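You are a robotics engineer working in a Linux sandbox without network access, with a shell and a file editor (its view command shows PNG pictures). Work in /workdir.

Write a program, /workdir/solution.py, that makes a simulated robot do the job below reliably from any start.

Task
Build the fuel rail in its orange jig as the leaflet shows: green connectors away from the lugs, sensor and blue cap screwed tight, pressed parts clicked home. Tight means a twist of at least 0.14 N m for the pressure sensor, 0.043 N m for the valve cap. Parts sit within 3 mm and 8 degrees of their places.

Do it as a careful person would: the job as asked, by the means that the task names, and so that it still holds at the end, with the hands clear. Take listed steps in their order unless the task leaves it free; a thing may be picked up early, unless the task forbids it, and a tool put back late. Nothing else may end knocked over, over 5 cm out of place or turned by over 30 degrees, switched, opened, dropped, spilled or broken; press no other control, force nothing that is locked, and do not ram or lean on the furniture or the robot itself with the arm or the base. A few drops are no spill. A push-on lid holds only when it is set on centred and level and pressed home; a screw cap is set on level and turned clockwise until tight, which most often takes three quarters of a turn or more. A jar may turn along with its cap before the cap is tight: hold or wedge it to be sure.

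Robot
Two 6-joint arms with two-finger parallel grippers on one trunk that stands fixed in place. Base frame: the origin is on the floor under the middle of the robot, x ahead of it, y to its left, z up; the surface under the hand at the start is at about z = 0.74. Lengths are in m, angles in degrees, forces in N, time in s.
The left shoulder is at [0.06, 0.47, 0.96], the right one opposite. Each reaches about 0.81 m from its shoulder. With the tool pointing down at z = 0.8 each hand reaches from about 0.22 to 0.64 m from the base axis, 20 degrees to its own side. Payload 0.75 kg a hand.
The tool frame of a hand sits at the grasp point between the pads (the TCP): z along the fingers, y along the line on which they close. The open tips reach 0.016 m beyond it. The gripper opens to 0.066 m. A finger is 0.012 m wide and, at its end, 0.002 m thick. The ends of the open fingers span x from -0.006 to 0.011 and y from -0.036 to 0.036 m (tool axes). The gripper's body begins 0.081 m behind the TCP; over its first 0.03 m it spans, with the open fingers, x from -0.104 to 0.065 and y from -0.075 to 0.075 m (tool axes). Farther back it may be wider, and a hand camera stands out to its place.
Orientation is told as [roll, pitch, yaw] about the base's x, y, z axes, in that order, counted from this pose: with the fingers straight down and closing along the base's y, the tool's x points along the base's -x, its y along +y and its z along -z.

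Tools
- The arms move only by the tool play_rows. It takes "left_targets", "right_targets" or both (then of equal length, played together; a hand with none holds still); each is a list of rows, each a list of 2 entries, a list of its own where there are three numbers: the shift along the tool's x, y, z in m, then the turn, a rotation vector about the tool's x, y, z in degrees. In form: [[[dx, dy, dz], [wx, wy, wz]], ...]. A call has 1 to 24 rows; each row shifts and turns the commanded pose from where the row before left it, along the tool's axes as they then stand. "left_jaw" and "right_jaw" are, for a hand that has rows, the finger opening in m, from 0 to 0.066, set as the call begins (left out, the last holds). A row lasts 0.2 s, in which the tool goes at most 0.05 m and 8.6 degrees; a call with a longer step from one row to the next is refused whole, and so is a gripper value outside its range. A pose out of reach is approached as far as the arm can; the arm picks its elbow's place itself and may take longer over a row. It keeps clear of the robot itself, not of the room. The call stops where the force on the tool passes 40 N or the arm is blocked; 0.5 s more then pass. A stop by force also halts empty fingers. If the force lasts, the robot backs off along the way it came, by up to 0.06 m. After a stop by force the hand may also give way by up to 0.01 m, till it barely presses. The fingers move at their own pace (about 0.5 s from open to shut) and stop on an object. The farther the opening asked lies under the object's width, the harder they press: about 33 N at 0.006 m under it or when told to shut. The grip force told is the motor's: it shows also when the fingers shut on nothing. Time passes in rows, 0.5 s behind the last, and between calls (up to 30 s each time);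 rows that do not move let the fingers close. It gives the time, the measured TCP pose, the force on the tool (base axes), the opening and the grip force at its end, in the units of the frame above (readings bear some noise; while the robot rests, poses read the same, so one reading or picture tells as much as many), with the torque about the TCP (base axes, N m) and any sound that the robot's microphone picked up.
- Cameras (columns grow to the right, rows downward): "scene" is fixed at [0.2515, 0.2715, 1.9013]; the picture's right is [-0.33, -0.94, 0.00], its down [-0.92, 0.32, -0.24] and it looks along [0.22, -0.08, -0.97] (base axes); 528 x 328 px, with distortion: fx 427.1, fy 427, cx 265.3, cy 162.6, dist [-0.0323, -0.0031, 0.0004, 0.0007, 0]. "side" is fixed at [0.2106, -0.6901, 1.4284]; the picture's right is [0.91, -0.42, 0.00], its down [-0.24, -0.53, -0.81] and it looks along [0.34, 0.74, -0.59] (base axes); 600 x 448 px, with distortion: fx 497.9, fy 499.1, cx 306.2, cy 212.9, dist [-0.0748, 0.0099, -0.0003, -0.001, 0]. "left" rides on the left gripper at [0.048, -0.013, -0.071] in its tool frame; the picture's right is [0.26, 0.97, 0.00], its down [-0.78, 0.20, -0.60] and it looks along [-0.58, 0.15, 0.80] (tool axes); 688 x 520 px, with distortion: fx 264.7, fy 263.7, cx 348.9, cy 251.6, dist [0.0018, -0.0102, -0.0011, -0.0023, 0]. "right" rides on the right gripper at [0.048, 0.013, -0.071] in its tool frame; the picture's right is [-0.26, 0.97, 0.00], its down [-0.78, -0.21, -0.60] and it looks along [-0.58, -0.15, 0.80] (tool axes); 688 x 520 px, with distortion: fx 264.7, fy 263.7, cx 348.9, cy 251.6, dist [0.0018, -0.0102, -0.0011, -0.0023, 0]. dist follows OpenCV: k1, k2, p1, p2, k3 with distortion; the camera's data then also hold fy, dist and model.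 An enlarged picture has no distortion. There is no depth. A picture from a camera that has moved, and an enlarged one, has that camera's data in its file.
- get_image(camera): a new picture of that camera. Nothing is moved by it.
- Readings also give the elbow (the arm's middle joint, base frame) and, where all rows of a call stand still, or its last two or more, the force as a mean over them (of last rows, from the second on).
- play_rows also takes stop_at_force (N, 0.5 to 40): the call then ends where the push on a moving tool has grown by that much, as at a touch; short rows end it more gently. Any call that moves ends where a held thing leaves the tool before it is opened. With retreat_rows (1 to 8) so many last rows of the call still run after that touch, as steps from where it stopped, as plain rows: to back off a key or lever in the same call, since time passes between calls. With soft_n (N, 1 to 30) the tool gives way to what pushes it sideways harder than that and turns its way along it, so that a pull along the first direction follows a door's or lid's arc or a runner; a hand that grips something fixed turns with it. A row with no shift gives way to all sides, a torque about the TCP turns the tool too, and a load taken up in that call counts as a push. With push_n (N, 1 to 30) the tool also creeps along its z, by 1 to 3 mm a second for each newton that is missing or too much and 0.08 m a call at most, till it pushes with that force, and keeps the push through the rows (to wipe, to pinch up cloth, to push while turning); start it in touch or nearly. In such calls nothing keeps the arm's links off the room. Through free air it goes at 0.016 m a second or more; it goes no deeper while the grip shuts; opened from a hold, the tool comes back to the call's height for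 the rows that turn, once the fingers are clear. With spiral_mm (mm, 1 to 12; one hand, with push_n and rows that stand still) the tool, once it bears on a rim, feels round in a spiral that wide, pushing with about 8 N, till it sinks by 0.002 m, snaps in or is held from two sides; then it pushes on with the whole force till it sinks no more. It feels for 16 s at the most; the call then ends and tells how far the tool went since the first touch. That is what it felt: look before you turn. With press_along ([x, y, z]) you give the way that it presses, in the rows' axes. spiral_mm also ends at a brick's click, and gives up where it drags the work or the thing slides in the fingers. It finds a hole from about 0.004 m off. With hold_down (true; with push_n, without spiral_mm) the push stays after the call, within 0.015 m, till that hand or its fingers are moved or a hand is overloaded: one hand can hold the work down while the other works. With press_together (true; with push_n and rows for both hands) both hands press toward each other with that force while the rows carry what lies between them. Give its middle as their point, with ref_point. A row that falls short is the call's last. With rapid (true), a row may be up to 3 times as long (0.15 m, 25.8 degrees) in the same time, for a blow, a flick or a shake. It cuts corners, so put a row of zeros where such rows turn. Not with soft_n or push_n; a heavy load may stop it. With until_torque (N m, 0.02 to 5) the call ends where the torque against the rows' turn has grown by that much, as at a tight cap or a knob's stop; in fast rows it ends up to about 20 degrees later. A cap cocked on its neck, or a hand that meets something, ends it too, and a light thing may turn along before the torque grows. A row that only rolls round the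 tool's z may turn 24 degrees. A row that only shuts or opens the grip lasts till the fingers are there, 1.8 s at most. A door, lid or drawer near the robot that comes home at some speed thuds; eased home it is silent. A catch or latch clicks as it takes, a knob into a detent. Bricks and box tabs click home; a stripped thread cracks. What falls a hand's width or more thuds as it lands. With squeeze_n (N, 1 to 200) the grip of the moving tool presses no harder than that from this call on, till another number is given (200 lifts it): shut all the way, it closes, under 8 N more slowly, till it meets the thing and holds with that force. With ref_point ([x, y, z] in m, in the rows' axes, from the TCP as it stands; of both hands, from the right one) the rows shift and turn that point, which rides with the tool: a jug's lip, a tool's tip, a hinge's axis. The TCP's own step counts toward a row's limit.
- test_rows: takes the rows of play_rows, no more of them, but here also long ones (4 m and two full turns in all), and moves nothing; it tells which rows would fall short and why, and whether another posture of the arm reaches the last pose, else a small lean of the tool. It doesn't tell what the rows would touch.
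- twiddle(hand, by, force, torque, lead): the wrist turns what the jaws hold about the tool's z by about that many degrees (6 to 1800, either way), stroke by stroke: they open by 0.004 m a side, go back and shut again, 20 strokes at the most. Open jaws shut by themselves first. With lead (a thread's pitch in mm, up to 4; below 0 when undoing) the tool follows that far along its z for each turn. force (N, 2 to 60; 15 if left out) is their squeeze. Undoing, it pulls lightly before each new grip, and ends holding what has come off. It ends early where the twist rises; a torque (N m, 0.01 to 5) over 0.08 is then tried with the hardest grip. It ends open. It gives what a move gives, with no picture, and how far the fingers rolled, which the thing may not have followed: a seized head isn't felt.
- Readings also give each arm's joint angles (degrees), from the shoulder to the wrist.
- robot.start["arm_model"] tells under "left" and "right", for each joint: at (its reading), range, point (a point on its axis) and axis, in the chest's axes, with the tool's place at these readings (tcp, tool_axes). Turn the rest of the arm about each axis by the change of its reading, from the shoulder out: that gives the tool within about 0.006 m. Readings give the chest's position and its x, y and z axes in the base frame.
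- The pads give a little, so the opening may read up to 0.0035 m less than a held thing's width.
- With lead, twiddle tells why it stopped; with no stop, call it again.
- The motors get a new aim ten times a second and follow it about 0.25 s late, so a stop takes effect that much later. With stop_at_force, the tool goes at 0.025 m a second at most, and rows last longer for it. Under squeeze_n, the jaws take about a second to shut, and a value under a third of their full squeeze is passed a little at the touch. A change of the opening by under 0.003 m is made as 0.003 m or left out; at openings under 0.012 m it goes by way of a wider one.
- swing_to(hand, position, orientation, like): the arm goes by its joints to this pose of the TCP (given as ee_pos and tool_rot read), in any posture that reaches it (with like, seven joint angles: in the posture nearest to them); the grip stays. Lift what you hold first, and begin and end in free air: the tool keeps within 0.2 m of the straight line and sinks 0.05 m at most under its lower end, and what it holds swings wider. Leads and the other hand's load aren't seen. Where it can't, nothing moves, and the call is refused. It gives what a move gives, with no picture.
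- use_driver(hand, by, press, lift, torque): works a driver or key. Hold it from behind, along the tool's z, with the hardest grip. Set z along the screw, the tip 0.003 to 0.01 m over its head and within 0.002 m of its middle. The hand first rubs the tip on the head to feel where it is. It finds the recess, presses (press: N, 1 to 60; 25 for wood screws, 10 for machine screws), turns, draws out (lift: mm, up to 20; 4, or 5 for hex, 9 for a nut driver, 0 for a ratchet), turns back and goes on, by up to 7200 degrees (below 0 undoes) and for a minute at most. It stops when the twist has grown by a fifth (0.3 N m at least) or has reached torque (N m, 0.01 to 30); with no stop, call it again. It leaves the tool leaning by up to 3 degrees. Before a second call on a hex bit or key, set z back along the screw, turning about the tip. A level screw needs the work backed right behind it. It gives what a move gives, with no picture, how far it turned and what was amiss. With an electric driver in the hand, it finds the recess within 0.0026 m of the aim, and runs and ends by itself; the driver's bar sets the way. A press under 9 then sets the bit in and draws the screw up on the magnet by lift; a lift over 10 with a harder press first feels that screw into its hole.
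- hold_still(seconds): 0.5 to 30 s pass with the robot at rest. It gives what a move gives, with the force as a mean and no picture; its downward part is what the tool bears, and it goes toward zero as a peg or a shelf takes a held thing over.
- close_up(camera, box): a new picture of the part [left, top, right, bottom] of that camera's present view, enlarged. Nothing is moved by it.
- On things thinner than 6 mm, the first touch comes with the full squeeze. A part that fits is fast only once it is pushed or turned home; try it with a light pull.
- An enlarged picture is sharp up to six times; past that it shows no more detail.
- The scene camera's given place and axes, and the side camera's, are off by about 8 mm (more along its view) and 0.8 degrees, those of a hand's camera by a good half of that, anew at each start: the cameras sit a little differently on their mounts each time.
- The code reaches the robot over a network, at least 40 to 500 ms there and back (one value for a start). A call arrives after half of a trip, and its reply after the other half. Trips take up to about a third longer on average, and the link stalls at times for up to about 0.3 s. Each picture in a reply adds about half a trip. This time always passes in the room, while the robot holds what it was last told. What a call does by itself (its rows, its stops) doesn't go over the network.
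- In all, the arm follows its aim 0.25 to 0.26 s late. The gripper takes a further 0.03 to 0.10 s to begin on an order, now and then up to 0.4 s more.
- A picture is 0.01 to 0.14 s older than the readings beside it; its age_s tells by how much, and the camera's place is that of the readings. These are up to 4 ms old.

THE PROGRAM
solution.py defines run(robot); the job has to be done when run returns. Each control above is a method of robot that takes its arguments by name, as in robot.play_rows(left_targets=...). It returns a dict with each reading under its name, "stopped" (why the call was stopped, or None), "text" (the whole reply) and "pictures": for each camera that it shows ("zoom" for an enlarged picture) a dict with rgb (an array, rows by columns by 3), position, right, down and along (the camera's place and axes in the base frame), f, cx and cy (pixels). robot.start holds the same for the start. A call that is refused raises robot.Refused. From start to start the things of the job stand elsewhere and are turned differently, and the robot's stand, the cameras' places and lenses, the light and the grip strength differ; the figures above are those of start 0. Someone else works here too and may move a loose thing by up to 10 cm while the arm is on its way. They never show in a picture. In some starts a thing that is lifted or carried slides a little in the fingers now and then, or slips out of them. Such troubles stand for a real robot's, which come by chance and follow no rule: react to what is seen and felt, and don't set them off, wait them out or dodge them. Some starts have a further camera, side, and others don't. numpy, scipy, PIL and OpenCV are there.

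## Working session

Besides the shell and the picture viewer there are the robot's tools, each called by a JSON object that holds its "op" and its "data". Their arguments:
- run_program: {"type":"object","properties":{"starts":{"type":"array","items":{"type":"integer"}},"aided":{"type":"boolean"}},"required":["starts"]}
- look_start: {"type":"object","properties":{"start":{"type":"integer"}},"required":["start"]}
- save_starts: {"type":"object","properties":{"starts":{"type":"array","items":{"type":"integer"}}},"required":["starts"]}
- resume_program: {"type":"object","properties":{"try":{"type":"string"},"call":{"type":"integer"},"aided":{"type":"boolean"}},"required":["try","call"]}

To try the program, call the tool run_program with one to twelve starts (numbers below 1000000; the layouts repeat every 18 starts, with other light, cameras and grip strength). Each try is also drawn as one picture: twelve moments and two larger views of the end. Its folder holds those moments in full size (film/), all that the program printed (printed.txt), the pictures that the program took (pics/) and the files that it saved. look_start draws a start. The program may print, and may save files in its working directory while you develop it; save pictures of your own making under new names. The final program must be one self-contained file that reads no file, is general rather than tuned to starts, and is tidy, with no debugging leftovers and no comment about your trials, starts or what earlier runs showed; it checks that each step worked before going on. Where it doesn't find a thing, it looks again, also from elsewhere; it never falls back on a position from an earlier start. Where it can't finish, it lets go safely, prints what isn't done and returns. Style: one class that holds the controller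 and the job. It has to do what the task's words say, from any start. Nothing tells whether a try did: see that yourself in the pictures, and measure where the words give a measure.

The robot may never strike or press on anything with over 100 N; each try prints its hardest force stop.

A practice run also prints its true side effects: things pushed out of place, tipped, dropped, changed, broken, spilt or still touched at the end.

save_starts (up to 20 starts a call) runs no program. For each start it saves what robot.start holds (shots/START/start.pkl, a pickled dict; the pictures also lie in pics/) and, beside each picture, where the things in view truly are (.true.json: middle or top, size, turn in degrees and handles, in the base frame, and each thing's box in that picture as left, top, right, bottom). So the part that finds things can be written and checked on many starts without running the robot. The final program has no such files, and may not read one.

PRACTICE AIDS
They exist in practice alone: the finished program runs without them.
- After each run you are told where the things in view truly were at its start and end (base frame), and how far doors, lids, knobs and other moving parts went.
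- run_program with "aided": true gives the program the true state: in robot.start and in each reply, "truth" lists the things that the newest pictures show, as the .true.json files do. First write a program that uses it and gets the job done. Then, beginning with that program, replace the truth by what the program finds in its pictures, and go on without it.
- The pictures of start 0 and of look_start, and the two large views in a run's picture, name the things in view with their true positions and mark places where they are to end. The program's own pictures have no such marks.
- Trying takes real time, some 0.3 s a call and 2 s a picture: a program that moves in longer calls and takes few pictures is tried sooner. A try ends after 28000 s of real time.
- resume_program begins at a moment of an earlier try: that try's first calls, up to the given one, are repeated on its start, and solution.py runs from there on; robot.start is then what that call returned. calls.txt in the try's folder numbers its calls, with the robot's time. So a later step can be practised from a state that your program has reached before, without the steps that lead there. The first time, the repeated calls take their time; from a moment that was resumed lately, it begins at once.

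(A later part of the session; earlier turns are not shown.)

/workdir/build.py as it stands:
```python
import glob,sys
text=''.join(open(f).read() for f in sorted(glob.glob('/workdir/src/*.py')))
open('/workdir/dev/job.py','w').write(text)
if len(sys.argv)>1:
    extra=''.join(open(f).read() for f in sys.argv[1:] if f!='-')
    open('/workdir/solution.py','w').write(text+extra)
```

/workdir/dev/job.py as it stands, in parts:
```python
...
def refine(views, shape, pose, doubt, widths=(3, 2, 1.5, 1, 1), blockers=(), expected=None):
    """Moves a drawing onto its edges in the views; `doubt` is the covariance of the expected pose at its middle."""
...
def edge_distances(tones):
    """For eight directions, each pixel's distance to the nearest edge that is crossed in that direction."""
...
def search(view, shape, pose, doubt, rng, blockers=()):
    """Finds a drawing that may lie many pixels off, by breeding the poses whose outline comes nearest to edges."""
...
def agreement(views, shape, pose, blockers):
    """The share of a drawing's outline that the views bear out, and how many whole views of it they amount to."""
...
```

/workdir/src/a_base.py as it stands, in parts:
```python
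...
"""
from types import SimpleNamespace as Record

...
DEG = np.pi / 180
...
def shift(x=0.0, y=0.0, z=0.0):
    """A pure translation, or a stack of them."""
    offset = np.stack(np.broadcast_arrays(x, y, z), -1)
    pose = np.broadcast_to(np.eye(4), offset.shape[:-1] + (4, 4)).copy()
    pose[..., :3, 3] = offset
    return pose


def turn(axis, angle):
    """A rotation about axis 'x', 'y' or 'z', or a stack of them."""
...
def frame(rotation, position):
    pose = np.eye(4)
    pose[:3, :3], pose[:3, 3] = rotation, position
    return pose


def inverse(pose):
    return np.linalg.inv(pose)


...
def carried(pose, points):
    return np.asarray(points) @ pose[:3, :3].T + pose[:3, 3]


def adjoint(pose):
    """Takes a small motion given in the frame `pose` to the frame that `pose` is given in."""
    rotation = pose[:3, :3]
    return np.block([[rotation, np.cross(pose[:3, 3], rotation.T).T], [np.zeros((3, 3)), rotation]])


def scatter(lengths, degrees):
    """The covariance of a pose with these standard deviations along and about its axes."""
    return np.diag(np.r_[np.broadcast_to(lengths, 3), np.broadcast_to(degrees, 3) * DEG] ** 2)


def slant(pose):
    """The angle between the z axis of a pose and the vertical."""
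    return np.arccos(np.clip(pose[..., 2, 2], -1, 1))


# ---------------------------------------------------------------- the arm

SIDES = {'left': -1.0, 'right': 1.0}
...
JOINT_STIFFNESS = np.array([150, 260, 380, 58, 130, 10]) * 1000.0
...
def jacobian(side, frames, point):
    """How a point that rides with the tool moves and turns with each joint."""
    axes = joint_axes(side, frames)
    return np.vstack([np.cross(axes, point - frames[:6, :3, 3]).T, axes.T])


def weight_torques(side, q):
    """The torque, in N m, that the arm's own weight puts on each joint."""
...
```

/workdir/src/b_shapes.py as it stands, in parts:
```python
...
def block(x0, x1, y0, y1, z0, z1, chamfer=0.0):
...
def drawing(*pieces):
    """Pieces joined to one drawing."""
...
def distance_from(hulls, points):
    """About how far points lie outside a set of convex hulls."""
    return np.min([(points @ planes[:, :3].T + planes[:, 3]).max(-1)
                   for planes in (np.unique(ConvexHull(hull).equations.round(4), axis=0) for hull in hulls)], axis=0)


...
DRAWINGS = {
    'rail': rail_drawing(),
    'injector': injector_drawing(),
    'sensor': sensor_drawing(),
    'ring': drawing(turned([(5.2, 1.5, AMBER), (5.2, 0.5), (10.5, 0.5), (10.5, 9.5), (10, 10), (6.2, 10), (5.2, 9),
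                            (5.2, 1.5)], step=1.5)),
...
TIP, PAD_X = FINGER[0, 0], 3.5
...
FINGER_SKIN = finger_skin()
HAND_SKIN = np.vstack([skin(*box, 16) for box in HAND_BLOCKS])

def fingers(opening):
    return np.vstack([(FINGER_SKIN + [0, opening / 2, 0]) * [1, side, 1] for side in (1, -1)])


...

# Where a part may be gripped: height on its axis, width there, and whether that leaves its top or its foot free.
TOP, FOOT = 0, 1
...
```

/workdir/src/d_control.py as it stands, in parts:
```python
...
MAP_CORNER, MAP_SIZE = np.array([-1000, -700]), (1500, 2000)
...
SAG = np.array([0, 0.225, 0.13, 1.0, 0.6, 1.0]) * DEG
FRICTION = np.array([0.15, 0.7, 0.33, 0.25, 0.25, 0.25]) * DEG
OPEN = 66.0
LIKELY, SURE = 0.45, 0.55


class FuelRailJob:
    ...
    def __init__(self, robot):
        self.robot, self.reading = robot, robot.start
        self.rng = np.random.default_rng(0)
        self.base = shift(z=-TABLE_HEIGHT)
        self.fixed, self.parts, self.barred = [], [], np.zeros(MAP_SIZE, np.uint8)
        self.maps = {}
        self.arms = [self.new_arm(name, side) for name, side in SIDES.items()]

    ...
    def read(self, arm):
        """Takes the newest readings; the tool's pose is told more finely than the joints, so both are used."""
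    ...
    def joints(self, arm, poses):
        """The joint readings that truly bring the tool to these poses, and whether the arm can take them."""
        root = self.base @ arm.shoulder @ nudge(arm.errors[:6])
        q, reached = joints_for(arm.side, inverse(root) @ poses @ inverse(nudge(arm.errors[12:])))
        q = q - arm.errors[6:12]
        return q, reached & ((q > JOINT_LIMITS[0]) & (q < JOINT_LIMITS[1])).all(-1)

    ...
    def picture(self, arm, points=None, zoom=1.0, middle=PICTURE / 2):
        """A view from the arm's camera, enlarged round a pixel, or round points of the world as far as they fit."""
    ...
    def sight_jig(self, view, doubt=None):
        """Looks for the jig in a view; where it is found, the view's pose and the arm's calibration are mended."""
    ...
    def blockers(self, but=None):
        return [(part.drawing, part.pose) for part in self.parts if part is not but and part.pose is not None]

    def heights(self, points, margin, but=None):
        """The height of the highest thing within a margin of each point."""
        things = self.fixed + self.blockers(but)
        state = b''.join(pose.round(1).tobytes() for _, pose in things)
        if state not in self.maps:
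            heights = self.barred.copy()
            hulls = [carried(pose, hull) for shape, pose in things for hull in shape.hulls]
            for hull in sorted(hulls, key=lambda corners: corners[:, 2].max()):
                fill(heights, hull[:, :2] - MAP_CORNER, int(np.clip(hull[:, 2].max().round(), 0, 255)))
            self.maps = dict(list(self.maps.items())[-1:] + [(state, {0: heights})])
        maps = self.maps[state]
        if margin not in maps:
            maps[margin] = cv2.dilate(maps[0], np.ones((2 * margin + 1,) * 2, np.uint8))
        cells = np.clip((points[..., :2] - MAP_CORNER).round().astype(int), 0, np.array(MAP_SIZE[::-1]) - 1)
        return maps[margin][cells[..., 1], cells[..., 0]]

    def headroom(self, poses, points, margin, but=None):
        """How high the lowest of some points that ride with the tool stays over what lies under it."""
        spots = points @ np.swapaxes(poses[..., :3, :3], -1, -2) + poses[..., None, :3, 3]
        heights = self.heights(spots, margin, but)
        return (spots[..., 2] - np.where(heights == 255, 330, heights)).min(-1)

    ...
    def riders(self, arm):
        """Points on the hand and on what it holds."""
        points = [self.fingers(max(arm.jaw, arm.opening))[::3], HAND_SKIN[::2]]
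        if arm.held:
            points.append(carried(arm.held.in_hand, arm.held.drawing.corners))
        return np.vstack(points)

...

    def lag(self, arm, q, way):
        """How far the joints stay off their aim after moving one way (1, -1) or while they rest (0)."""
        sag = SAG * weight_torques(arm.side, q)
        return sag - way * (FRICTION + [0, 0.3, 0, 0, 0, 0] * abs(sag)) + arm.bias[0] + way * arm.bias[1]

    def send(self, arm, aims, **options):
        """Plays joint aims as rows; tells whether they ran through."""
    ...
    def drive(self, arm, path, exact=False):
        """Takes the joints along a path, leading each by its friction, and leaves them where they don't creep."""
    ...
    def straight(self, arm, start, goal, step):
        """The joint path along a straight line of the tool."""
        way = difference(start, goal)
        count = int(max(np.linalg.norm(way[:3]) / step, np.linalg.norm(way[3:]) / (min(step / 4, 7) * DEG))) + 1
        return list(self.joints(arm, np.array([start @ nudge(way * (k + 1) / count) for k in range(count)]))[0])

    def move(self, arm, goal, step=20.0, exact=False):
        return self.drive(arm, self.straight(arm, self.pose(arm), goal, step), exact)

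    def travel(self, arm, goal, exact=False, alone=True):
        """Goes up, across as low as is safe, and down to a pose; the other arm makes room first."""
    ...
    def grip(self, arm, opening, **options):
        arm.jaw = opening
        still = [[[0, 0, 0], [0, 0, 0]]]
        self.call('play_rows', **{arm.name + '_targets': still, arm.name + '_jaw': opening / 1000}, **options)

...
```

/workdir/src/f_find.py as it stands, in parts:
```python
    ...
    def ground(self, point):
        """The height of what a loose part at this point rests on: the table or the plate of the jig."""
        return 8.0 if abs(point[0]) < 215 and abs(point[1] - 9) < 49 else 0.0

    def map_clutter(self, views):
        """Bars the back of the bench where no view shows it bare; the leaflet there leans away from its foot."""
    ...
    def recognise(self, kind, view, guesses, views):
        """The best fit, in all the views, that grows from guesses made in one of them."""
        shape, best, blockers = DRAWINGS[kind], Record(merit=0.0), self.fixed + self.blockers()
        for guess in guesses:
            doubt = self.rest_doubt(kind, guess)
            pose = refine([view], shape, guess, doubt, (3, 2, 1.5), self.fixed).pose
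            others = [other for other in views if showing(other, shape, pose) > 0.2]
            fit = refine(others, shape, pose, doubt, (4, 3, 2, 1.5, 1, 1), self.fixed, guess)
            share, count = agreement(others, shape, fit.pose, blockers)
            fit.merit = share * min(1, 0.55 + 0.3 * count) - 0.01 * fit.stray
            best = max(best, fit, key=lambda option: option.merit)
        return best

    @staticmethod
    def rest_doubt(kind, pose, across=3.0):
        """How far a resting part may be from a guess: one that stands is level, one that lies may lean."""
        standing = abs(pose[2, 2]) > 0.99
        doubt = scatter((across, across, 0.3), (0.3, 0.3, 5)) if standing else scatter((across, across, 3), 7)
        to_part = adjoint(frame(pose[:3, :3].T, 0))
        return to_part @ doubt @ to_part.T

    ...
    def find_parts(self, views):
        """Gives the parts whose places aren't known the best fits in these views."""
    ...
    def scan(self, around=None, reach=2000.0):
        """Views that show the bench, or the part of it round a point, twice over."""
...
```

```bash
cd /workdir && python3 - <<'EOF'
s=open('src/b_shapes.py').read()
old=s[s.index("# Where a part may be gripped"):]
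new='''# Where a part may be gripped: the height on its axis, its width there, the end that is held, and the drawback.
TOP, FOOT = 0, 1
HOLDS = {
    'rail': ((26, 22, TOP, 0),),
    'injector': ((50.5, 15.6, TOP, 0), (12.5, 16.7, FOOT, 0), (61, 9.4, TOP, 3)),
    'sensor': ((35, 16.6, TOP, 0), (15, 27.7, FOOT, 0), (2, 11.1, FOOT, 0.5)),
    'ring': ((6.3, 21, TOP, 0),),
    'nozzle cap': ((10, 14.8, TOP, 0), (16, 14.8, TOP, 1), (2, 14.8, FOOT, 1)),
    'inlet cap': ((10, 14.9, TOP, 0), (16, 14.9, TOP, 1), (2, 14.9, FOOT, 1)),
    'valve cap': ((9, 14.3, TOP, 0), (14.5, 14.3, TOP, 1), (1.5, 14.3, FOOT, 1)),
    'bush': ((16.5, 17.8, TOP, 0), (-0.3, 9.8, FOOT, 0), (5.5, 9.8, FOOT, 0)),
    'damper': ((21, 32, TOP, 0), (3, 11, FOOT, 0)),
}
# How deep in the hand the held spot lies, how much wider than the part the fingers come down, and the drawback.
BITES = ((11.3, 9, 0), (13.8, 5.5, 1))


@cache
def grasps_of(kind):
    """Every way to hold a part that keeps the fingers off the rest of it; the poses are the part's in the tool frame."""
    shape, rows = DRAWINGS[kind], []
    near = [hull for hull in shape.hulls if abs(hull[:, 0]).min() < 40 or np.ptp(hull[:, 0]) > 80]
    leans = np.arange(-40, 41, 5) if kind == 'rail' else np.arange(-170, 181, 10)
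    for (height, width, end, drawback), (depth, gap, shallow) in product(HOLDS[kind], BITES):
        points = np.vstack([fingers(width + 2), fingers(width + gap)])
        points = points[points[:, 2] > -30]
        for lean in leans * DEG:
            poses = shift(PAD_X, 0, depth) @ turn('y', lean) @ turn('x', np.pi) @ SPINS @ shift(z=-height)
            tried = poses if kind in ('rail', 'injector') else poses[:1]
            free = distance_from(near, (points - tried[:, None, :3, 3]) @ tried[:, :3, :3]).min(1) > 0.2
            rows += [(pose, width, width + gap, end, lean, drawback + shallow, len(rows))
                     for pose in poses[np.broadcast_to(free, len(poses))]]
    names = ('poses', 'widths', 'openings', 'ends', 'leans', 'drawbacks', 'families')
    return Record(**dict(zip(names, map(np.array, zip(*rows)))))
'''
s=s.replace(old,new)
open('src/b_shapes.py','w').write(s)
s=open('src/a_base.py').read()
s=s.replace("from types import","from functools import cache\nfrom itertools import product\nfrom types import")
s=s.replace('''# ---------------------------------------------------------------- the arm
''','''SPINS = turn('z', np.arange(24) * 15 * DEG)


# ---------------------------------------------------------------- the arm
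''')
s+='''

def strain(q):
    """How near to its limits an arm is; with the elbow stretched, friction also reads as a large force."""
    _, _, elbow, forearm, wrist, roll = np.moveaxis(q / DEG, -1, 0)
    return (np.maximum(55 - elbow, 0) / 18) ** 2 + (forearm / 100) ** 2 + (roll / 160) ** 6 + \\
        (np.maximum(abs(wrist - 68) - 38, 0) / 17) ** 2
'''
open('src/a_base.py','w').write(s)

s=open('src/d_control.py').read()
s=s.replace('''    @staticmethod
    def fingers(opening):
        return np.vstack([(FINGER_SKIN + [0, opening / 2, 0]) * [1, side, 1] for side in (1, -1)])

''','').replace("self.fingers(","fingers(")
s=s.replace("maps[margin] = cv2.dilate(maps[0], np.ones((2 * margin + 1,) * 2, np.uint8))","""outline_kind = cv2.MORPH_ELLIPSE if margin < 8 else cv2.MORPH_RECT
            maps[margin] = cv2.dilate(maps[0], cv2.getStructuringElement(outline_kind, (2 * margin + 1,) * 2))""")
s=s.replace('''        sag = SAG * weight_torques(arm.side, q)
''','''        sag = SAG * weight_torques(arm.side, q)
        if arm.held:
            sag = sag + self.yielding(arm, q, (0, 0, -WEIGHTS.get(arm.held.kind, 0.0)), arm.held.in_hand[:3, 3])
''')
s=s.replace('''    def lag(self''','''    def yielding(self, arm, q, force, point):
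        """How far the joints give under a force at a point of the tool frame."""
        frames = self.frames(arm, q)
        return jacobian(arm.side, frames, carried(frames[-1], point))[:3].T @ force / JOINT_STIFFNESS

    def lag(self''')
s=s.replace("OPEN = 66.0\n","OPEN = 66.0\nWEIGHTS = {'rail': 4.0}\n")
open('src/d_control.py','w').write(s)
s=open('src/f_find.py').read()
s=s.replace("return 8.0 if abs(point[0]) < 215 and abs(point[1] - 9) < 49 else 0.0","return 8.0 if abs(point[0]) < 215 and abs(point[1] - 9) < 49 else 0.3")
s=s.replace("def rest_doubt(kind, pose, across=3.0):","def rest_doubt(pose, height):").replace("self.rest_doubt(kind, guess)","self.rest_doubt(guess, 3)")
s=s.replace("doubt = scatter((across, across, 0.3), (0.3, 0.3, 5)) if standing else scatter((across, across, 3), 7)","doubt = scatter((3, 3, 0.3), (0.3, 0.3, 5)) if standing else scatter((3, 3, height), 7)")
s+='''
    def survey(self, around=None, reach=2000.0):
        views = self.scan(around, reach)
        for view in views:
            self.sight_jig(view)
        if around is None:
            self.map_clutter(views)
        self.find_parts(views)

    def follow(self, view, shape, pose, doubt, blockers):
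        """The fit of a drawing that is expected near a pose; it is searched for more widely if it isn't there."""
        view.distances = edge_distances(view.tones)
        best, scale = Record(merit=-1.0), view.focal / np.linalg.norm(carried(pose, shape.middle) - view.pose[:3, 3])
        for spread in (0, 2, 12):
            start = search(view, shape, pose, doubt * spread, self.rng, blockers) if spread else pose
            fit = refine([view], shape, start, doubt * max(spread / 2, 1), (0.8 * scale, 0.5 * scale, 3, 2, 1.5, 1.5),
                         blockers, pose)
            fit.merit = agreement([view], shape, fit.pose, blockers)[0] - 0.003 * spread
            best = max(best, fit, key=lambda option: option.merit)
            if best.merit > 0.62:
                break
        return best

    def framing(self, part, pose, margin):
        """Points that frame a part, or the middle of a long one, with a margin."""
        corners = part.drawing.corners
        low, high = np.maximum(corners.min(0), -80) - margin, np.minimum(corners.max(0), 80) + margin
        return carried(pose, block(*np.c_[low, high].ravel()))

    def examine(self, arm, part):
        """Mends a resting part's pose from a close view; tells whether it was there."""
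        view = self.picture(arm, self.framing(part, part.pose, 8), 3)
        fit = self.follow(view, part.drawing, part.pose, self.rest_doubt(part.pose, 0.8),
                          self.fixed + self.blockers(part))
        if fit.merit > LIKELY:
            part.pose = fit.pose
        return fit.merit > LIKELY

    def examine_held(self, arm, view):
        """Mends the pose of the part in the hand; tells whether it was seen."""
        part, tool = arm.held, view.pose @ inverse(arm.camera)
        to_middle = adjoint(shift(*-part.drawing.middle) @ inverse(part.in_hand) @ shift(PAD_X, 0, BITES[0][0]))
        doubt = to_middle @ scatter((0.6, 0.3, 1.0), (1.0, 4.0, 2.0)) @ to_middle.T
        fit = self.follow(view, part.drawing, tool @ part.in_hand, doubt, [])
        if fit.merit > LIKELY:
            part.in_hand = inverse(tool) @ fit.pose
        return fit.merit > LIKELY
'''
open('src/f_find.py','w').write(s)
EOF
cat > src/g_handle.py <<'EOF'

    # ------------------------------------------------------------ choosing grasps

    def effort(self, arm, poses, openings, but=None):
        """How awkward and how tight tool poses are; infinite where the arm or the hand has no room."""
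        lean, (q, usable) = np.pi - slant(poses), self.joints(arm, poses)
        usable &= lean < 52 * DEG
        cost, openings = np.where(usable, 2 * lean + strain(q), np.inf), np.broadcast_to(openings, len(poses))
        for opening in np.unique(openings[usable]):
            rows = usable & (openings == opening)
            for margin, price in ((1, np.inf), (3, 1.5), (6, 0.4)):
                cost[rows] += np.where(self.headroom(poses[rows], fingers(opening), margin, but) < 0.8, price, 0)
            room = self.headroom(poses[rows], HAND_SKIN, 8, but)
            cost[rows] += np.where(room < 6, np.inf, np.maximum(25 - room, 0) / 25)
        return cost

    def fitting_effort(self, arm, part, seat):
        """For each grasp, the effort of fitting the part with it."""
        grasps = grasps_of(part.kind)
        cost = np.full(len(grasps.poses), np.inf)
        rows = (grasps.ends == TOP) & (abs(grasps.leans) < 41 * DEG)
        cost[rows] = self.effort(arm, seat @ inverse(grasps.poses[rows]), grasps.openings[rows], part)
        cost += grasps.drawbacks + (part.kind != 'rail') * (abs(grasps.leans) / (12 * DEG)) ** 2
        if part.kind not in KEYED:
            best = np.full(len(cost), np.inf)
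            np.minimum.at(best, grasps.families, cost)
            cost = best[grasps.families]
        return cost

    def plan_pick(self, part, seat):
        """For each arm and grasp, the effort of picking the part up and of all that has to follow."""
        grasps, costs = grasps_of(part.kind), []
        fitting = [self.fitting_effort(arm, part, seat) if seat is not None else 0 * grasps.widths for arm in self.arms]
        stands = part.kind not in LYING
        for arm, own, other in zip(self.arms, fitting, fitting[::-1]):
            handing = np.where((grasps.ends == FOOT) & (abs(grasps.leans) > 55 * DEG), HANDING + other.min(), np.inf)
            setting = SETTING + np.where(stands & (abs(grasps.leans) < 41 * DEG), 0, HANDING) + np.min(fitting)
            poses = part.pose @ inverse(grasps.poses)
            costs.append(self.effort(arm, poses, grasps.openings, part) + grasps.drawbacks +
                         np.min([own, handing, setting], axis=0))
        return np.array(costs)

    # ------------------------------------------------------------ handling

    def holds(self, arm):
        return arm.held is not None and arm.opening > arm.held.width - 6

    def close_on(self, arm, part, grasp, pose):
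        """Shuts the fingers on a part at this pose; tells whether they have it."""
        part.width = grasps_of(part.kind).widths[grasp]
        self.grip(arm, 0.0, squeeze_n=SQUEEZES.get(part.kind, 200))
        planned, seen = grasps_of(part.kind).poses[grasp], inverse(self.pose(arm)) @ pose
        spot = carried(inverse(planned), (PAD_X, 0, BITES[0][0]))
        part.in_hand = shift(*(carried(seen, spot) - carried(planned, spot)) * [1, 0, 1]) @ planned
        return -6 < arm.opening - part.width < 2.5

    def pick(self, part, seat):
        """Picks a part up with the grasp that suits what follows; tells whether it did."""
        grasps, arm = grasps_of(part.kind), None
        for _ in range(4):
            costs = self.plan_pick(part, seat)
            poses = part.pose @ inverse(grasps.poses)
            if arm:
                swings = np.arccos(np.clip(((poses[:, :3, :3] * self.pose(arm)[:3, :3]).sum((1, 2)) - 1) / 2, -1, 1))
                costs += 0.7
                costs[self.arms.index(arm)] += np.minimum(swings, 0.7) - 0.7
            index, grasp = np.unravel_index(costs.argmin(), costs.shape)
            if np.isinf(costs.min()):
                return False
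            if arm is self.arms[index] and swings[grasp] < 0.7:
                break
            arm = self.arms[index]
            arm.jaw = OPEN
            self.travel(arm, poses[grasp] @ shift(z=-50))
            if not self.examine(arm, part):
                part.last, part.pose = part.pose, None
                return False
        arm.jaw, goal = grasps.openings[grasp], poses[grasp]
        above = goal @ shift(z=-30)
        path = self.straight(arm, self.pose(arm), above, 20) + self.straight(arm, above, goal, 6)
        if self.drive(arm, path, exact=True) and self.close_on(arm, part, grasp, part.pose):
            arm.held, part.last, part.pose = part, part.pose, None
        else:
            self.grip(arm, grasps.openings[grasp])
        self.move(arm, shift(z=30) @ self.pose(arm), 10)
        return self.holds(arm)
EOF
python3 - <<'EOF'
s=open('/workdir/src/d_control.py').read()
s=s.replace("WEIGHTS = {'rail': 4.0}\n","""WEIGHTS = {'rail': 4.0}
SQUEEZES = {}
KEYED, LYING = ('rail', 'injector'), ('injector', 'sensor', 'bush')
HANDING, SETTING = 2.5, 3.5
COUNTS = {'injector': 4, 'ring': 4, 'nozzle cap': 4, 'bush': 2}
""")
s=s.replace("        self.fixed, self.parts, self.barred = [], [], np.zeros(MAP_SIZE, np.uint8)\n","""        self.fixed, self.barred = [], np.zeros(MAP_SIZE, np.uint8)
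        self.parts = [Record(kind=kind, drawing=shape, pose=None, last=None, in_hand=None, fitted=False)
                      for kind, shape in DRAWINGS.items() for _ in range(COUNTS.get(kind, 1))]
""")
open('/workdir/src/d_control.py','w').write(s)
EOF
python3 build.py;  (python3 tmp/t2.py 013_start0 013_start1 013_start2 > tmp/o1.txt 2>&1 &  python3 tmp/t2.py 013_start7 013_start9 013_start13 > tmp/o2.txt 2>&1; wait); cat tmp/o1.txt tmp/o2.txt | grep -v "^    damper"
```

```text
013_start0 cpu 27.8 19 missing ['injector']
  inj 0.69 t=89/90 | inj 0.67 t=91/90 | inj 0.66 t=91/90 | sen 0.70 t=98/98 | bus 0.79 t=90/? | bus 0.79 t=90/90 | dam 0.71 t=0/0
  false: []
013_start1 cpu 32.7 19 missing []
  inj 0.61 t=91/90 | inj 0.67 t=72/72 | inj 0.66 t=91/90 | inj 0.64 t=90/90 | sen 0.68 t=82/83 | bus 0.77 t=90/90 | bus 0.79 t=91/? | dam 0.63 t=0/0
  false: []
013_start2 cpu 35.8 27 missing []
  inj 0.57 t=81/90 | inj 0.56 t=90/90 | inj 0.58 t=91/90 | inj 0.61 t=89/90 | sen 0.66 t=110/112 | bus 0.76 t=92/90 | bus 0.76 t=91/? | dam 0.67 t=90/90
  false: [('dam', 0.32)]
013_start7 cpu 43.3 20 missing []
  inj 0.66 t=91/90 | inj 0.63 t=90/90 | inj 0.67 t=91/90 | inj 0.63 t=91/90 | sen 0.67 t=97/98 | bus 0.75 t=90/? | bus 0.56 t=90/90 | dam 0.69 t=180/180
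  false: []
013_start9 cpu 28.8 34 missing []
  inj 0.65 t=90/90 | inj 0.60 t=90/90 | inj 0.69 t=91/90 | inj 0.69 t=90/90 | sen 0.68 t=99/98 | bus 0.76 t=94/? | bus 0.79 t=91/90 | dam 0.53 t=78/90
  false: [('dam', 0.32), ('dam', 0.4), ('dam', 0.44), ('dam', 0.42), ('dam', 0.37), ('dam', 0.38), ('dam', 0.41)]
013_start13 cpu 35.6 20 missing []
  inj 0.63 t=102/101 | inj 0.70 t=90/90 | inj 0.64 t=87/90 | inj 0.64 t=91/90 | sen 0.70 t=98/98 | bus 0.75 t=91/? | bus 0.73 t=89/90 | dam 0.73 t=0/0
  false: []
```

```bash
cd /workdir && ls && wc -l src/*.py dev/*.py && cat build.py && cat src/a_base.py
```

```text
build.py
dev
mont.py
pics
runs
shots
solution.py
src
start0
tmp
   149 src/a_base.py
   330 src/b_shapes.py
   276 src/c_vision.py
   339 src/d_control.py
    64 src/e_setup.py
   173 src/f_find.py
    86 src/g_handle.py
    25 dev/exp1.py
    25 dev/exp2.py
    13 dev/exp3.py
    32 dev/exp4.py
   141 dev/geo.py
    98 dev/harness.py
  1417 dev/job.py
    57 dev/kin.py
    53 dev/mod0.py
    45 dev/rig.py
  3323 total
import glob,sys
text=''.join(open(f).read() for f in sorted(glob.glob('/workdir/src/*.py')))
open('/workdir/dev/job.py','w').write(text)
if len(sys.argv)>1:
    extra=''.join(open(f).read() for f in sys.argv[1:] if f!='-')
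    open('/workdir/solution.py','w').write(text+extra)
"""Builds the fuel rail in its jig.

The hand cameras do all the seeing: drawings of the parts are fitted to the edges in their pictures.
The jig serves as the gauge that both arms are calibrated against, and as the frame of the work:
x runs along the rail to the inlet, y towards the lugs, z up from the table.
Lengths are in mm, angles in radians unless named as degrees; a pose is a 4 x 4 matrix.
"""
from functools import cache
from itertools import product
from types import SimpleNamespace as Record

import cv2
import numpy as np
from scipy.spatial import ConvexHull
from scipy.spatial.transform import Rotation

DEG = np.pi / 180


# ---------------------------------------------------------------- poses

def unit(v):
    return v / np.maximum(np.linalg.norm(v, axis=-1, keepdims=True), 1e-12)


def shift(x=0.0, y=0.0, z=0.0):
    """A pure translation, or a stack of them."""
    offset = np.stack(np.broadcast_arrays(x, y, z), -1)
    pose = np.broadcast_to(np.eye(4), offset.shape[:-1] + (4, 4)).copy()
    pose[..., :3, 3] = offset
    return pose


def turn(axis, angle):
    """A rotation about axis 'x', 'y' or 'z', or a stack of them."""
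    i, j = {'x': (1, 2), 'y': (2, 0), 'z': (0, 1)}[axis]
    pose = np.broadcast_to(np.eye(4), np.shape(angle) + (4, 4)).copy()
    pose[..., i, i] = pose[..., j, j] = np.cos(angle)
    pose[..., j, i] = np.sin(angle)
    pose[..., i, j] = -pose[..., j, i]
    return pose


def frame(rotation, position):
    pose = np.eye(4)
    pose[:3, :3], pose[:3, 3] = rotation, position
    return pose


def inverse(pose):
    return np.linalg.inv(pose)


def nudge(step):
    """The pose that a shift and a rotation vector (six numbers) stand for."""
    return frame(Rotation.from_rotvec(step[3:]).as_matrix(), step[:3])


def difference(a, b):
    """The shift and rotation vector that lead from pose a to pose b, in the axes of a."""
    step = inverse(a) @ b
    return np.r_[step[:3, 3], Rotation.from_matrix(step[:3, :3]).as_rotvec()]


def carried(pose, points):
    return np.asarray(points) @ pose[:3, :3].T + pose[:3, 3]


def adjoint(pose):
    """Takes a small motion given in the frame `pose` to the frame that `pose` is given in."""
    rotation = pose[:3, :3]
    return np.block([[rotation, np.cross(pose[:3, 3], rotation.T).T], [np.zeros((3, 3)), rotation]])


def scatter(lengths, degrees):
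    """The covariance of a pose with these standard deviations along and about its axes."""
    return np.diag(np.r_[np.broadcast_to(lengths, 3), np.broadcast_to(degrees, 3) * DEG] ** 2)


def slant(pose):
    """The angle between the z axis of a pose and the vertical."""
    return np.arccos(np.clip(pose[..., 2, 2], -1, 1))


SPINS = turn('z', np.arange(24) * 15 * DEG)


# ---------------------------------------------------------------- the arm

SIDES = {'left': -1.0, 'right': 1.0}
TABLE_HEIGHT = 740.0
UPPER_ARM, FOREARM, HAND = np.array([60.0, 0.0, 300.0]), 300.0, 199.7
CRANK = np.arctan2(UPPER_ARM[0], UPPER_ARM[2])
LEAST_BEND = 26 * DEG
JOINT_LIMITS = np.array([[-150, -60, 33, -150, 12, -168], [150, 67, 150, 150, 122, 168]]) * DEG
JOINT_STIFFNESS = np.array([150, 260, 380, 58, 130, 10]) * 1000.0
FINGERS_DOWN = np.diag([-1.0, 1.0, -1.0])


def links(side, q):
    """The frames of the six joints and of the tool, seen from the shoulder."""
    waist = turn('z', side * q[0])
    shoulder = waist @ turn('y', q[1])
    elbow = shoulder @ shift(*UPPER_ARM) @ turn('y', q[2])
    forearm = elbow @ shift(z=FOREARM) @ turn('z', side * q[3])
    wrist = forearm @ turn('y', q[4])
    flange = wrist @ turn('z', side * q[5])
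    return np.array([waist, shoulder, elbow, forearm, wrist, flange, flange @ shift(z=HAND)])


def joint_axes(side, frames):
    return frames[np.arange(6), :3, [2, 1, 1, 2, 1, 2]] * np.array([side, 1, 1, side, 1, side])[:, None]


def jacobian(side, frames, point):
    """How a point that rides with the tool moves and turns with each joint."""
    axes = joint_axes(side, frames)
    return np.vstack([np.cross(axes, point - frames[:6, :3, 3]).T, axes.T])


def weight_torques(side, q):
    """The torque, in N m, that the arm's own weight puts on each joint."""
    frames = links(side, q)
    axes, torques = joint_axes(side, frames), np.zeros(6)
    for link, mass, centre in ((1, 0.8, (42, 0, 210)), (2, 0.7, (0, 0, 150)), (5, 0.6, (-15, 0, 80))):
        levers = carried(frames[link], centre) - frames[:link + 1, :3, 3]
        torques[:link + 1] += (axes[:link + 1] * np.cross(levers, [0, 0, -0.00981 * mass])).sum(1)
    return torques


def joints_for(side, poses):
    """Joint angles for tool poses seen from the shoulder, and whether the arm is long enough."""
    wrist = poses[..., :3, 3] - HAND * poses[..., :3, 2]
    radius, upper = np.hypot(wrist[..., 0], wrist[..., 1]), np.linalg.norm(UPPER_ARM)
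    cosine = (radius ** 2 + wrist[..., 2] ** 2 - upper ** 2 - FOREARM ** 2) / (2 * upper * FOREARM)
    bend = np.arccos(np.clip(cosine, -1, np.cos(LEAST_BEND)))
    rise = np.arctan2(radius, wrist[..., 2]) - np.arctan2(FOREARM * np.sin(bend), upper + FOREARM * np.cos(bend))
    heading = np.arctan2(wrist[..., 1], wrist[..., 0])
    rest = turn('y', -rise - bend) @ turn('z', -heading) @ poses
    q = [side * heading, rise - CRANK, bend + CRANK, side * np.arctan2(rest[..., 1, 2], rest[..., 0, 2]),
         slant(rest), side * np.arctan2(rest[..., 2, 1], -rest[..., 2, 0])]
    return np.stack(q, -1), cosine <= np.cos(LEAST_BEND)


def strain(q):
    """How near to its limits an arm is; with the elbow stretched, friction also reads as a large force."""
    _, _, elbow, forearm, wrist, roll = np.moveaxis(q / DEG, -1, 0)
    return (np.maximum(55 - elbow, 0) / 18) ** 2 + (forearm / 100) ** 2 + (roll / 160) ** 6 + \
        (np.maximum(abs(wrist - 68) - 38, 0) / 17) ** 2
```

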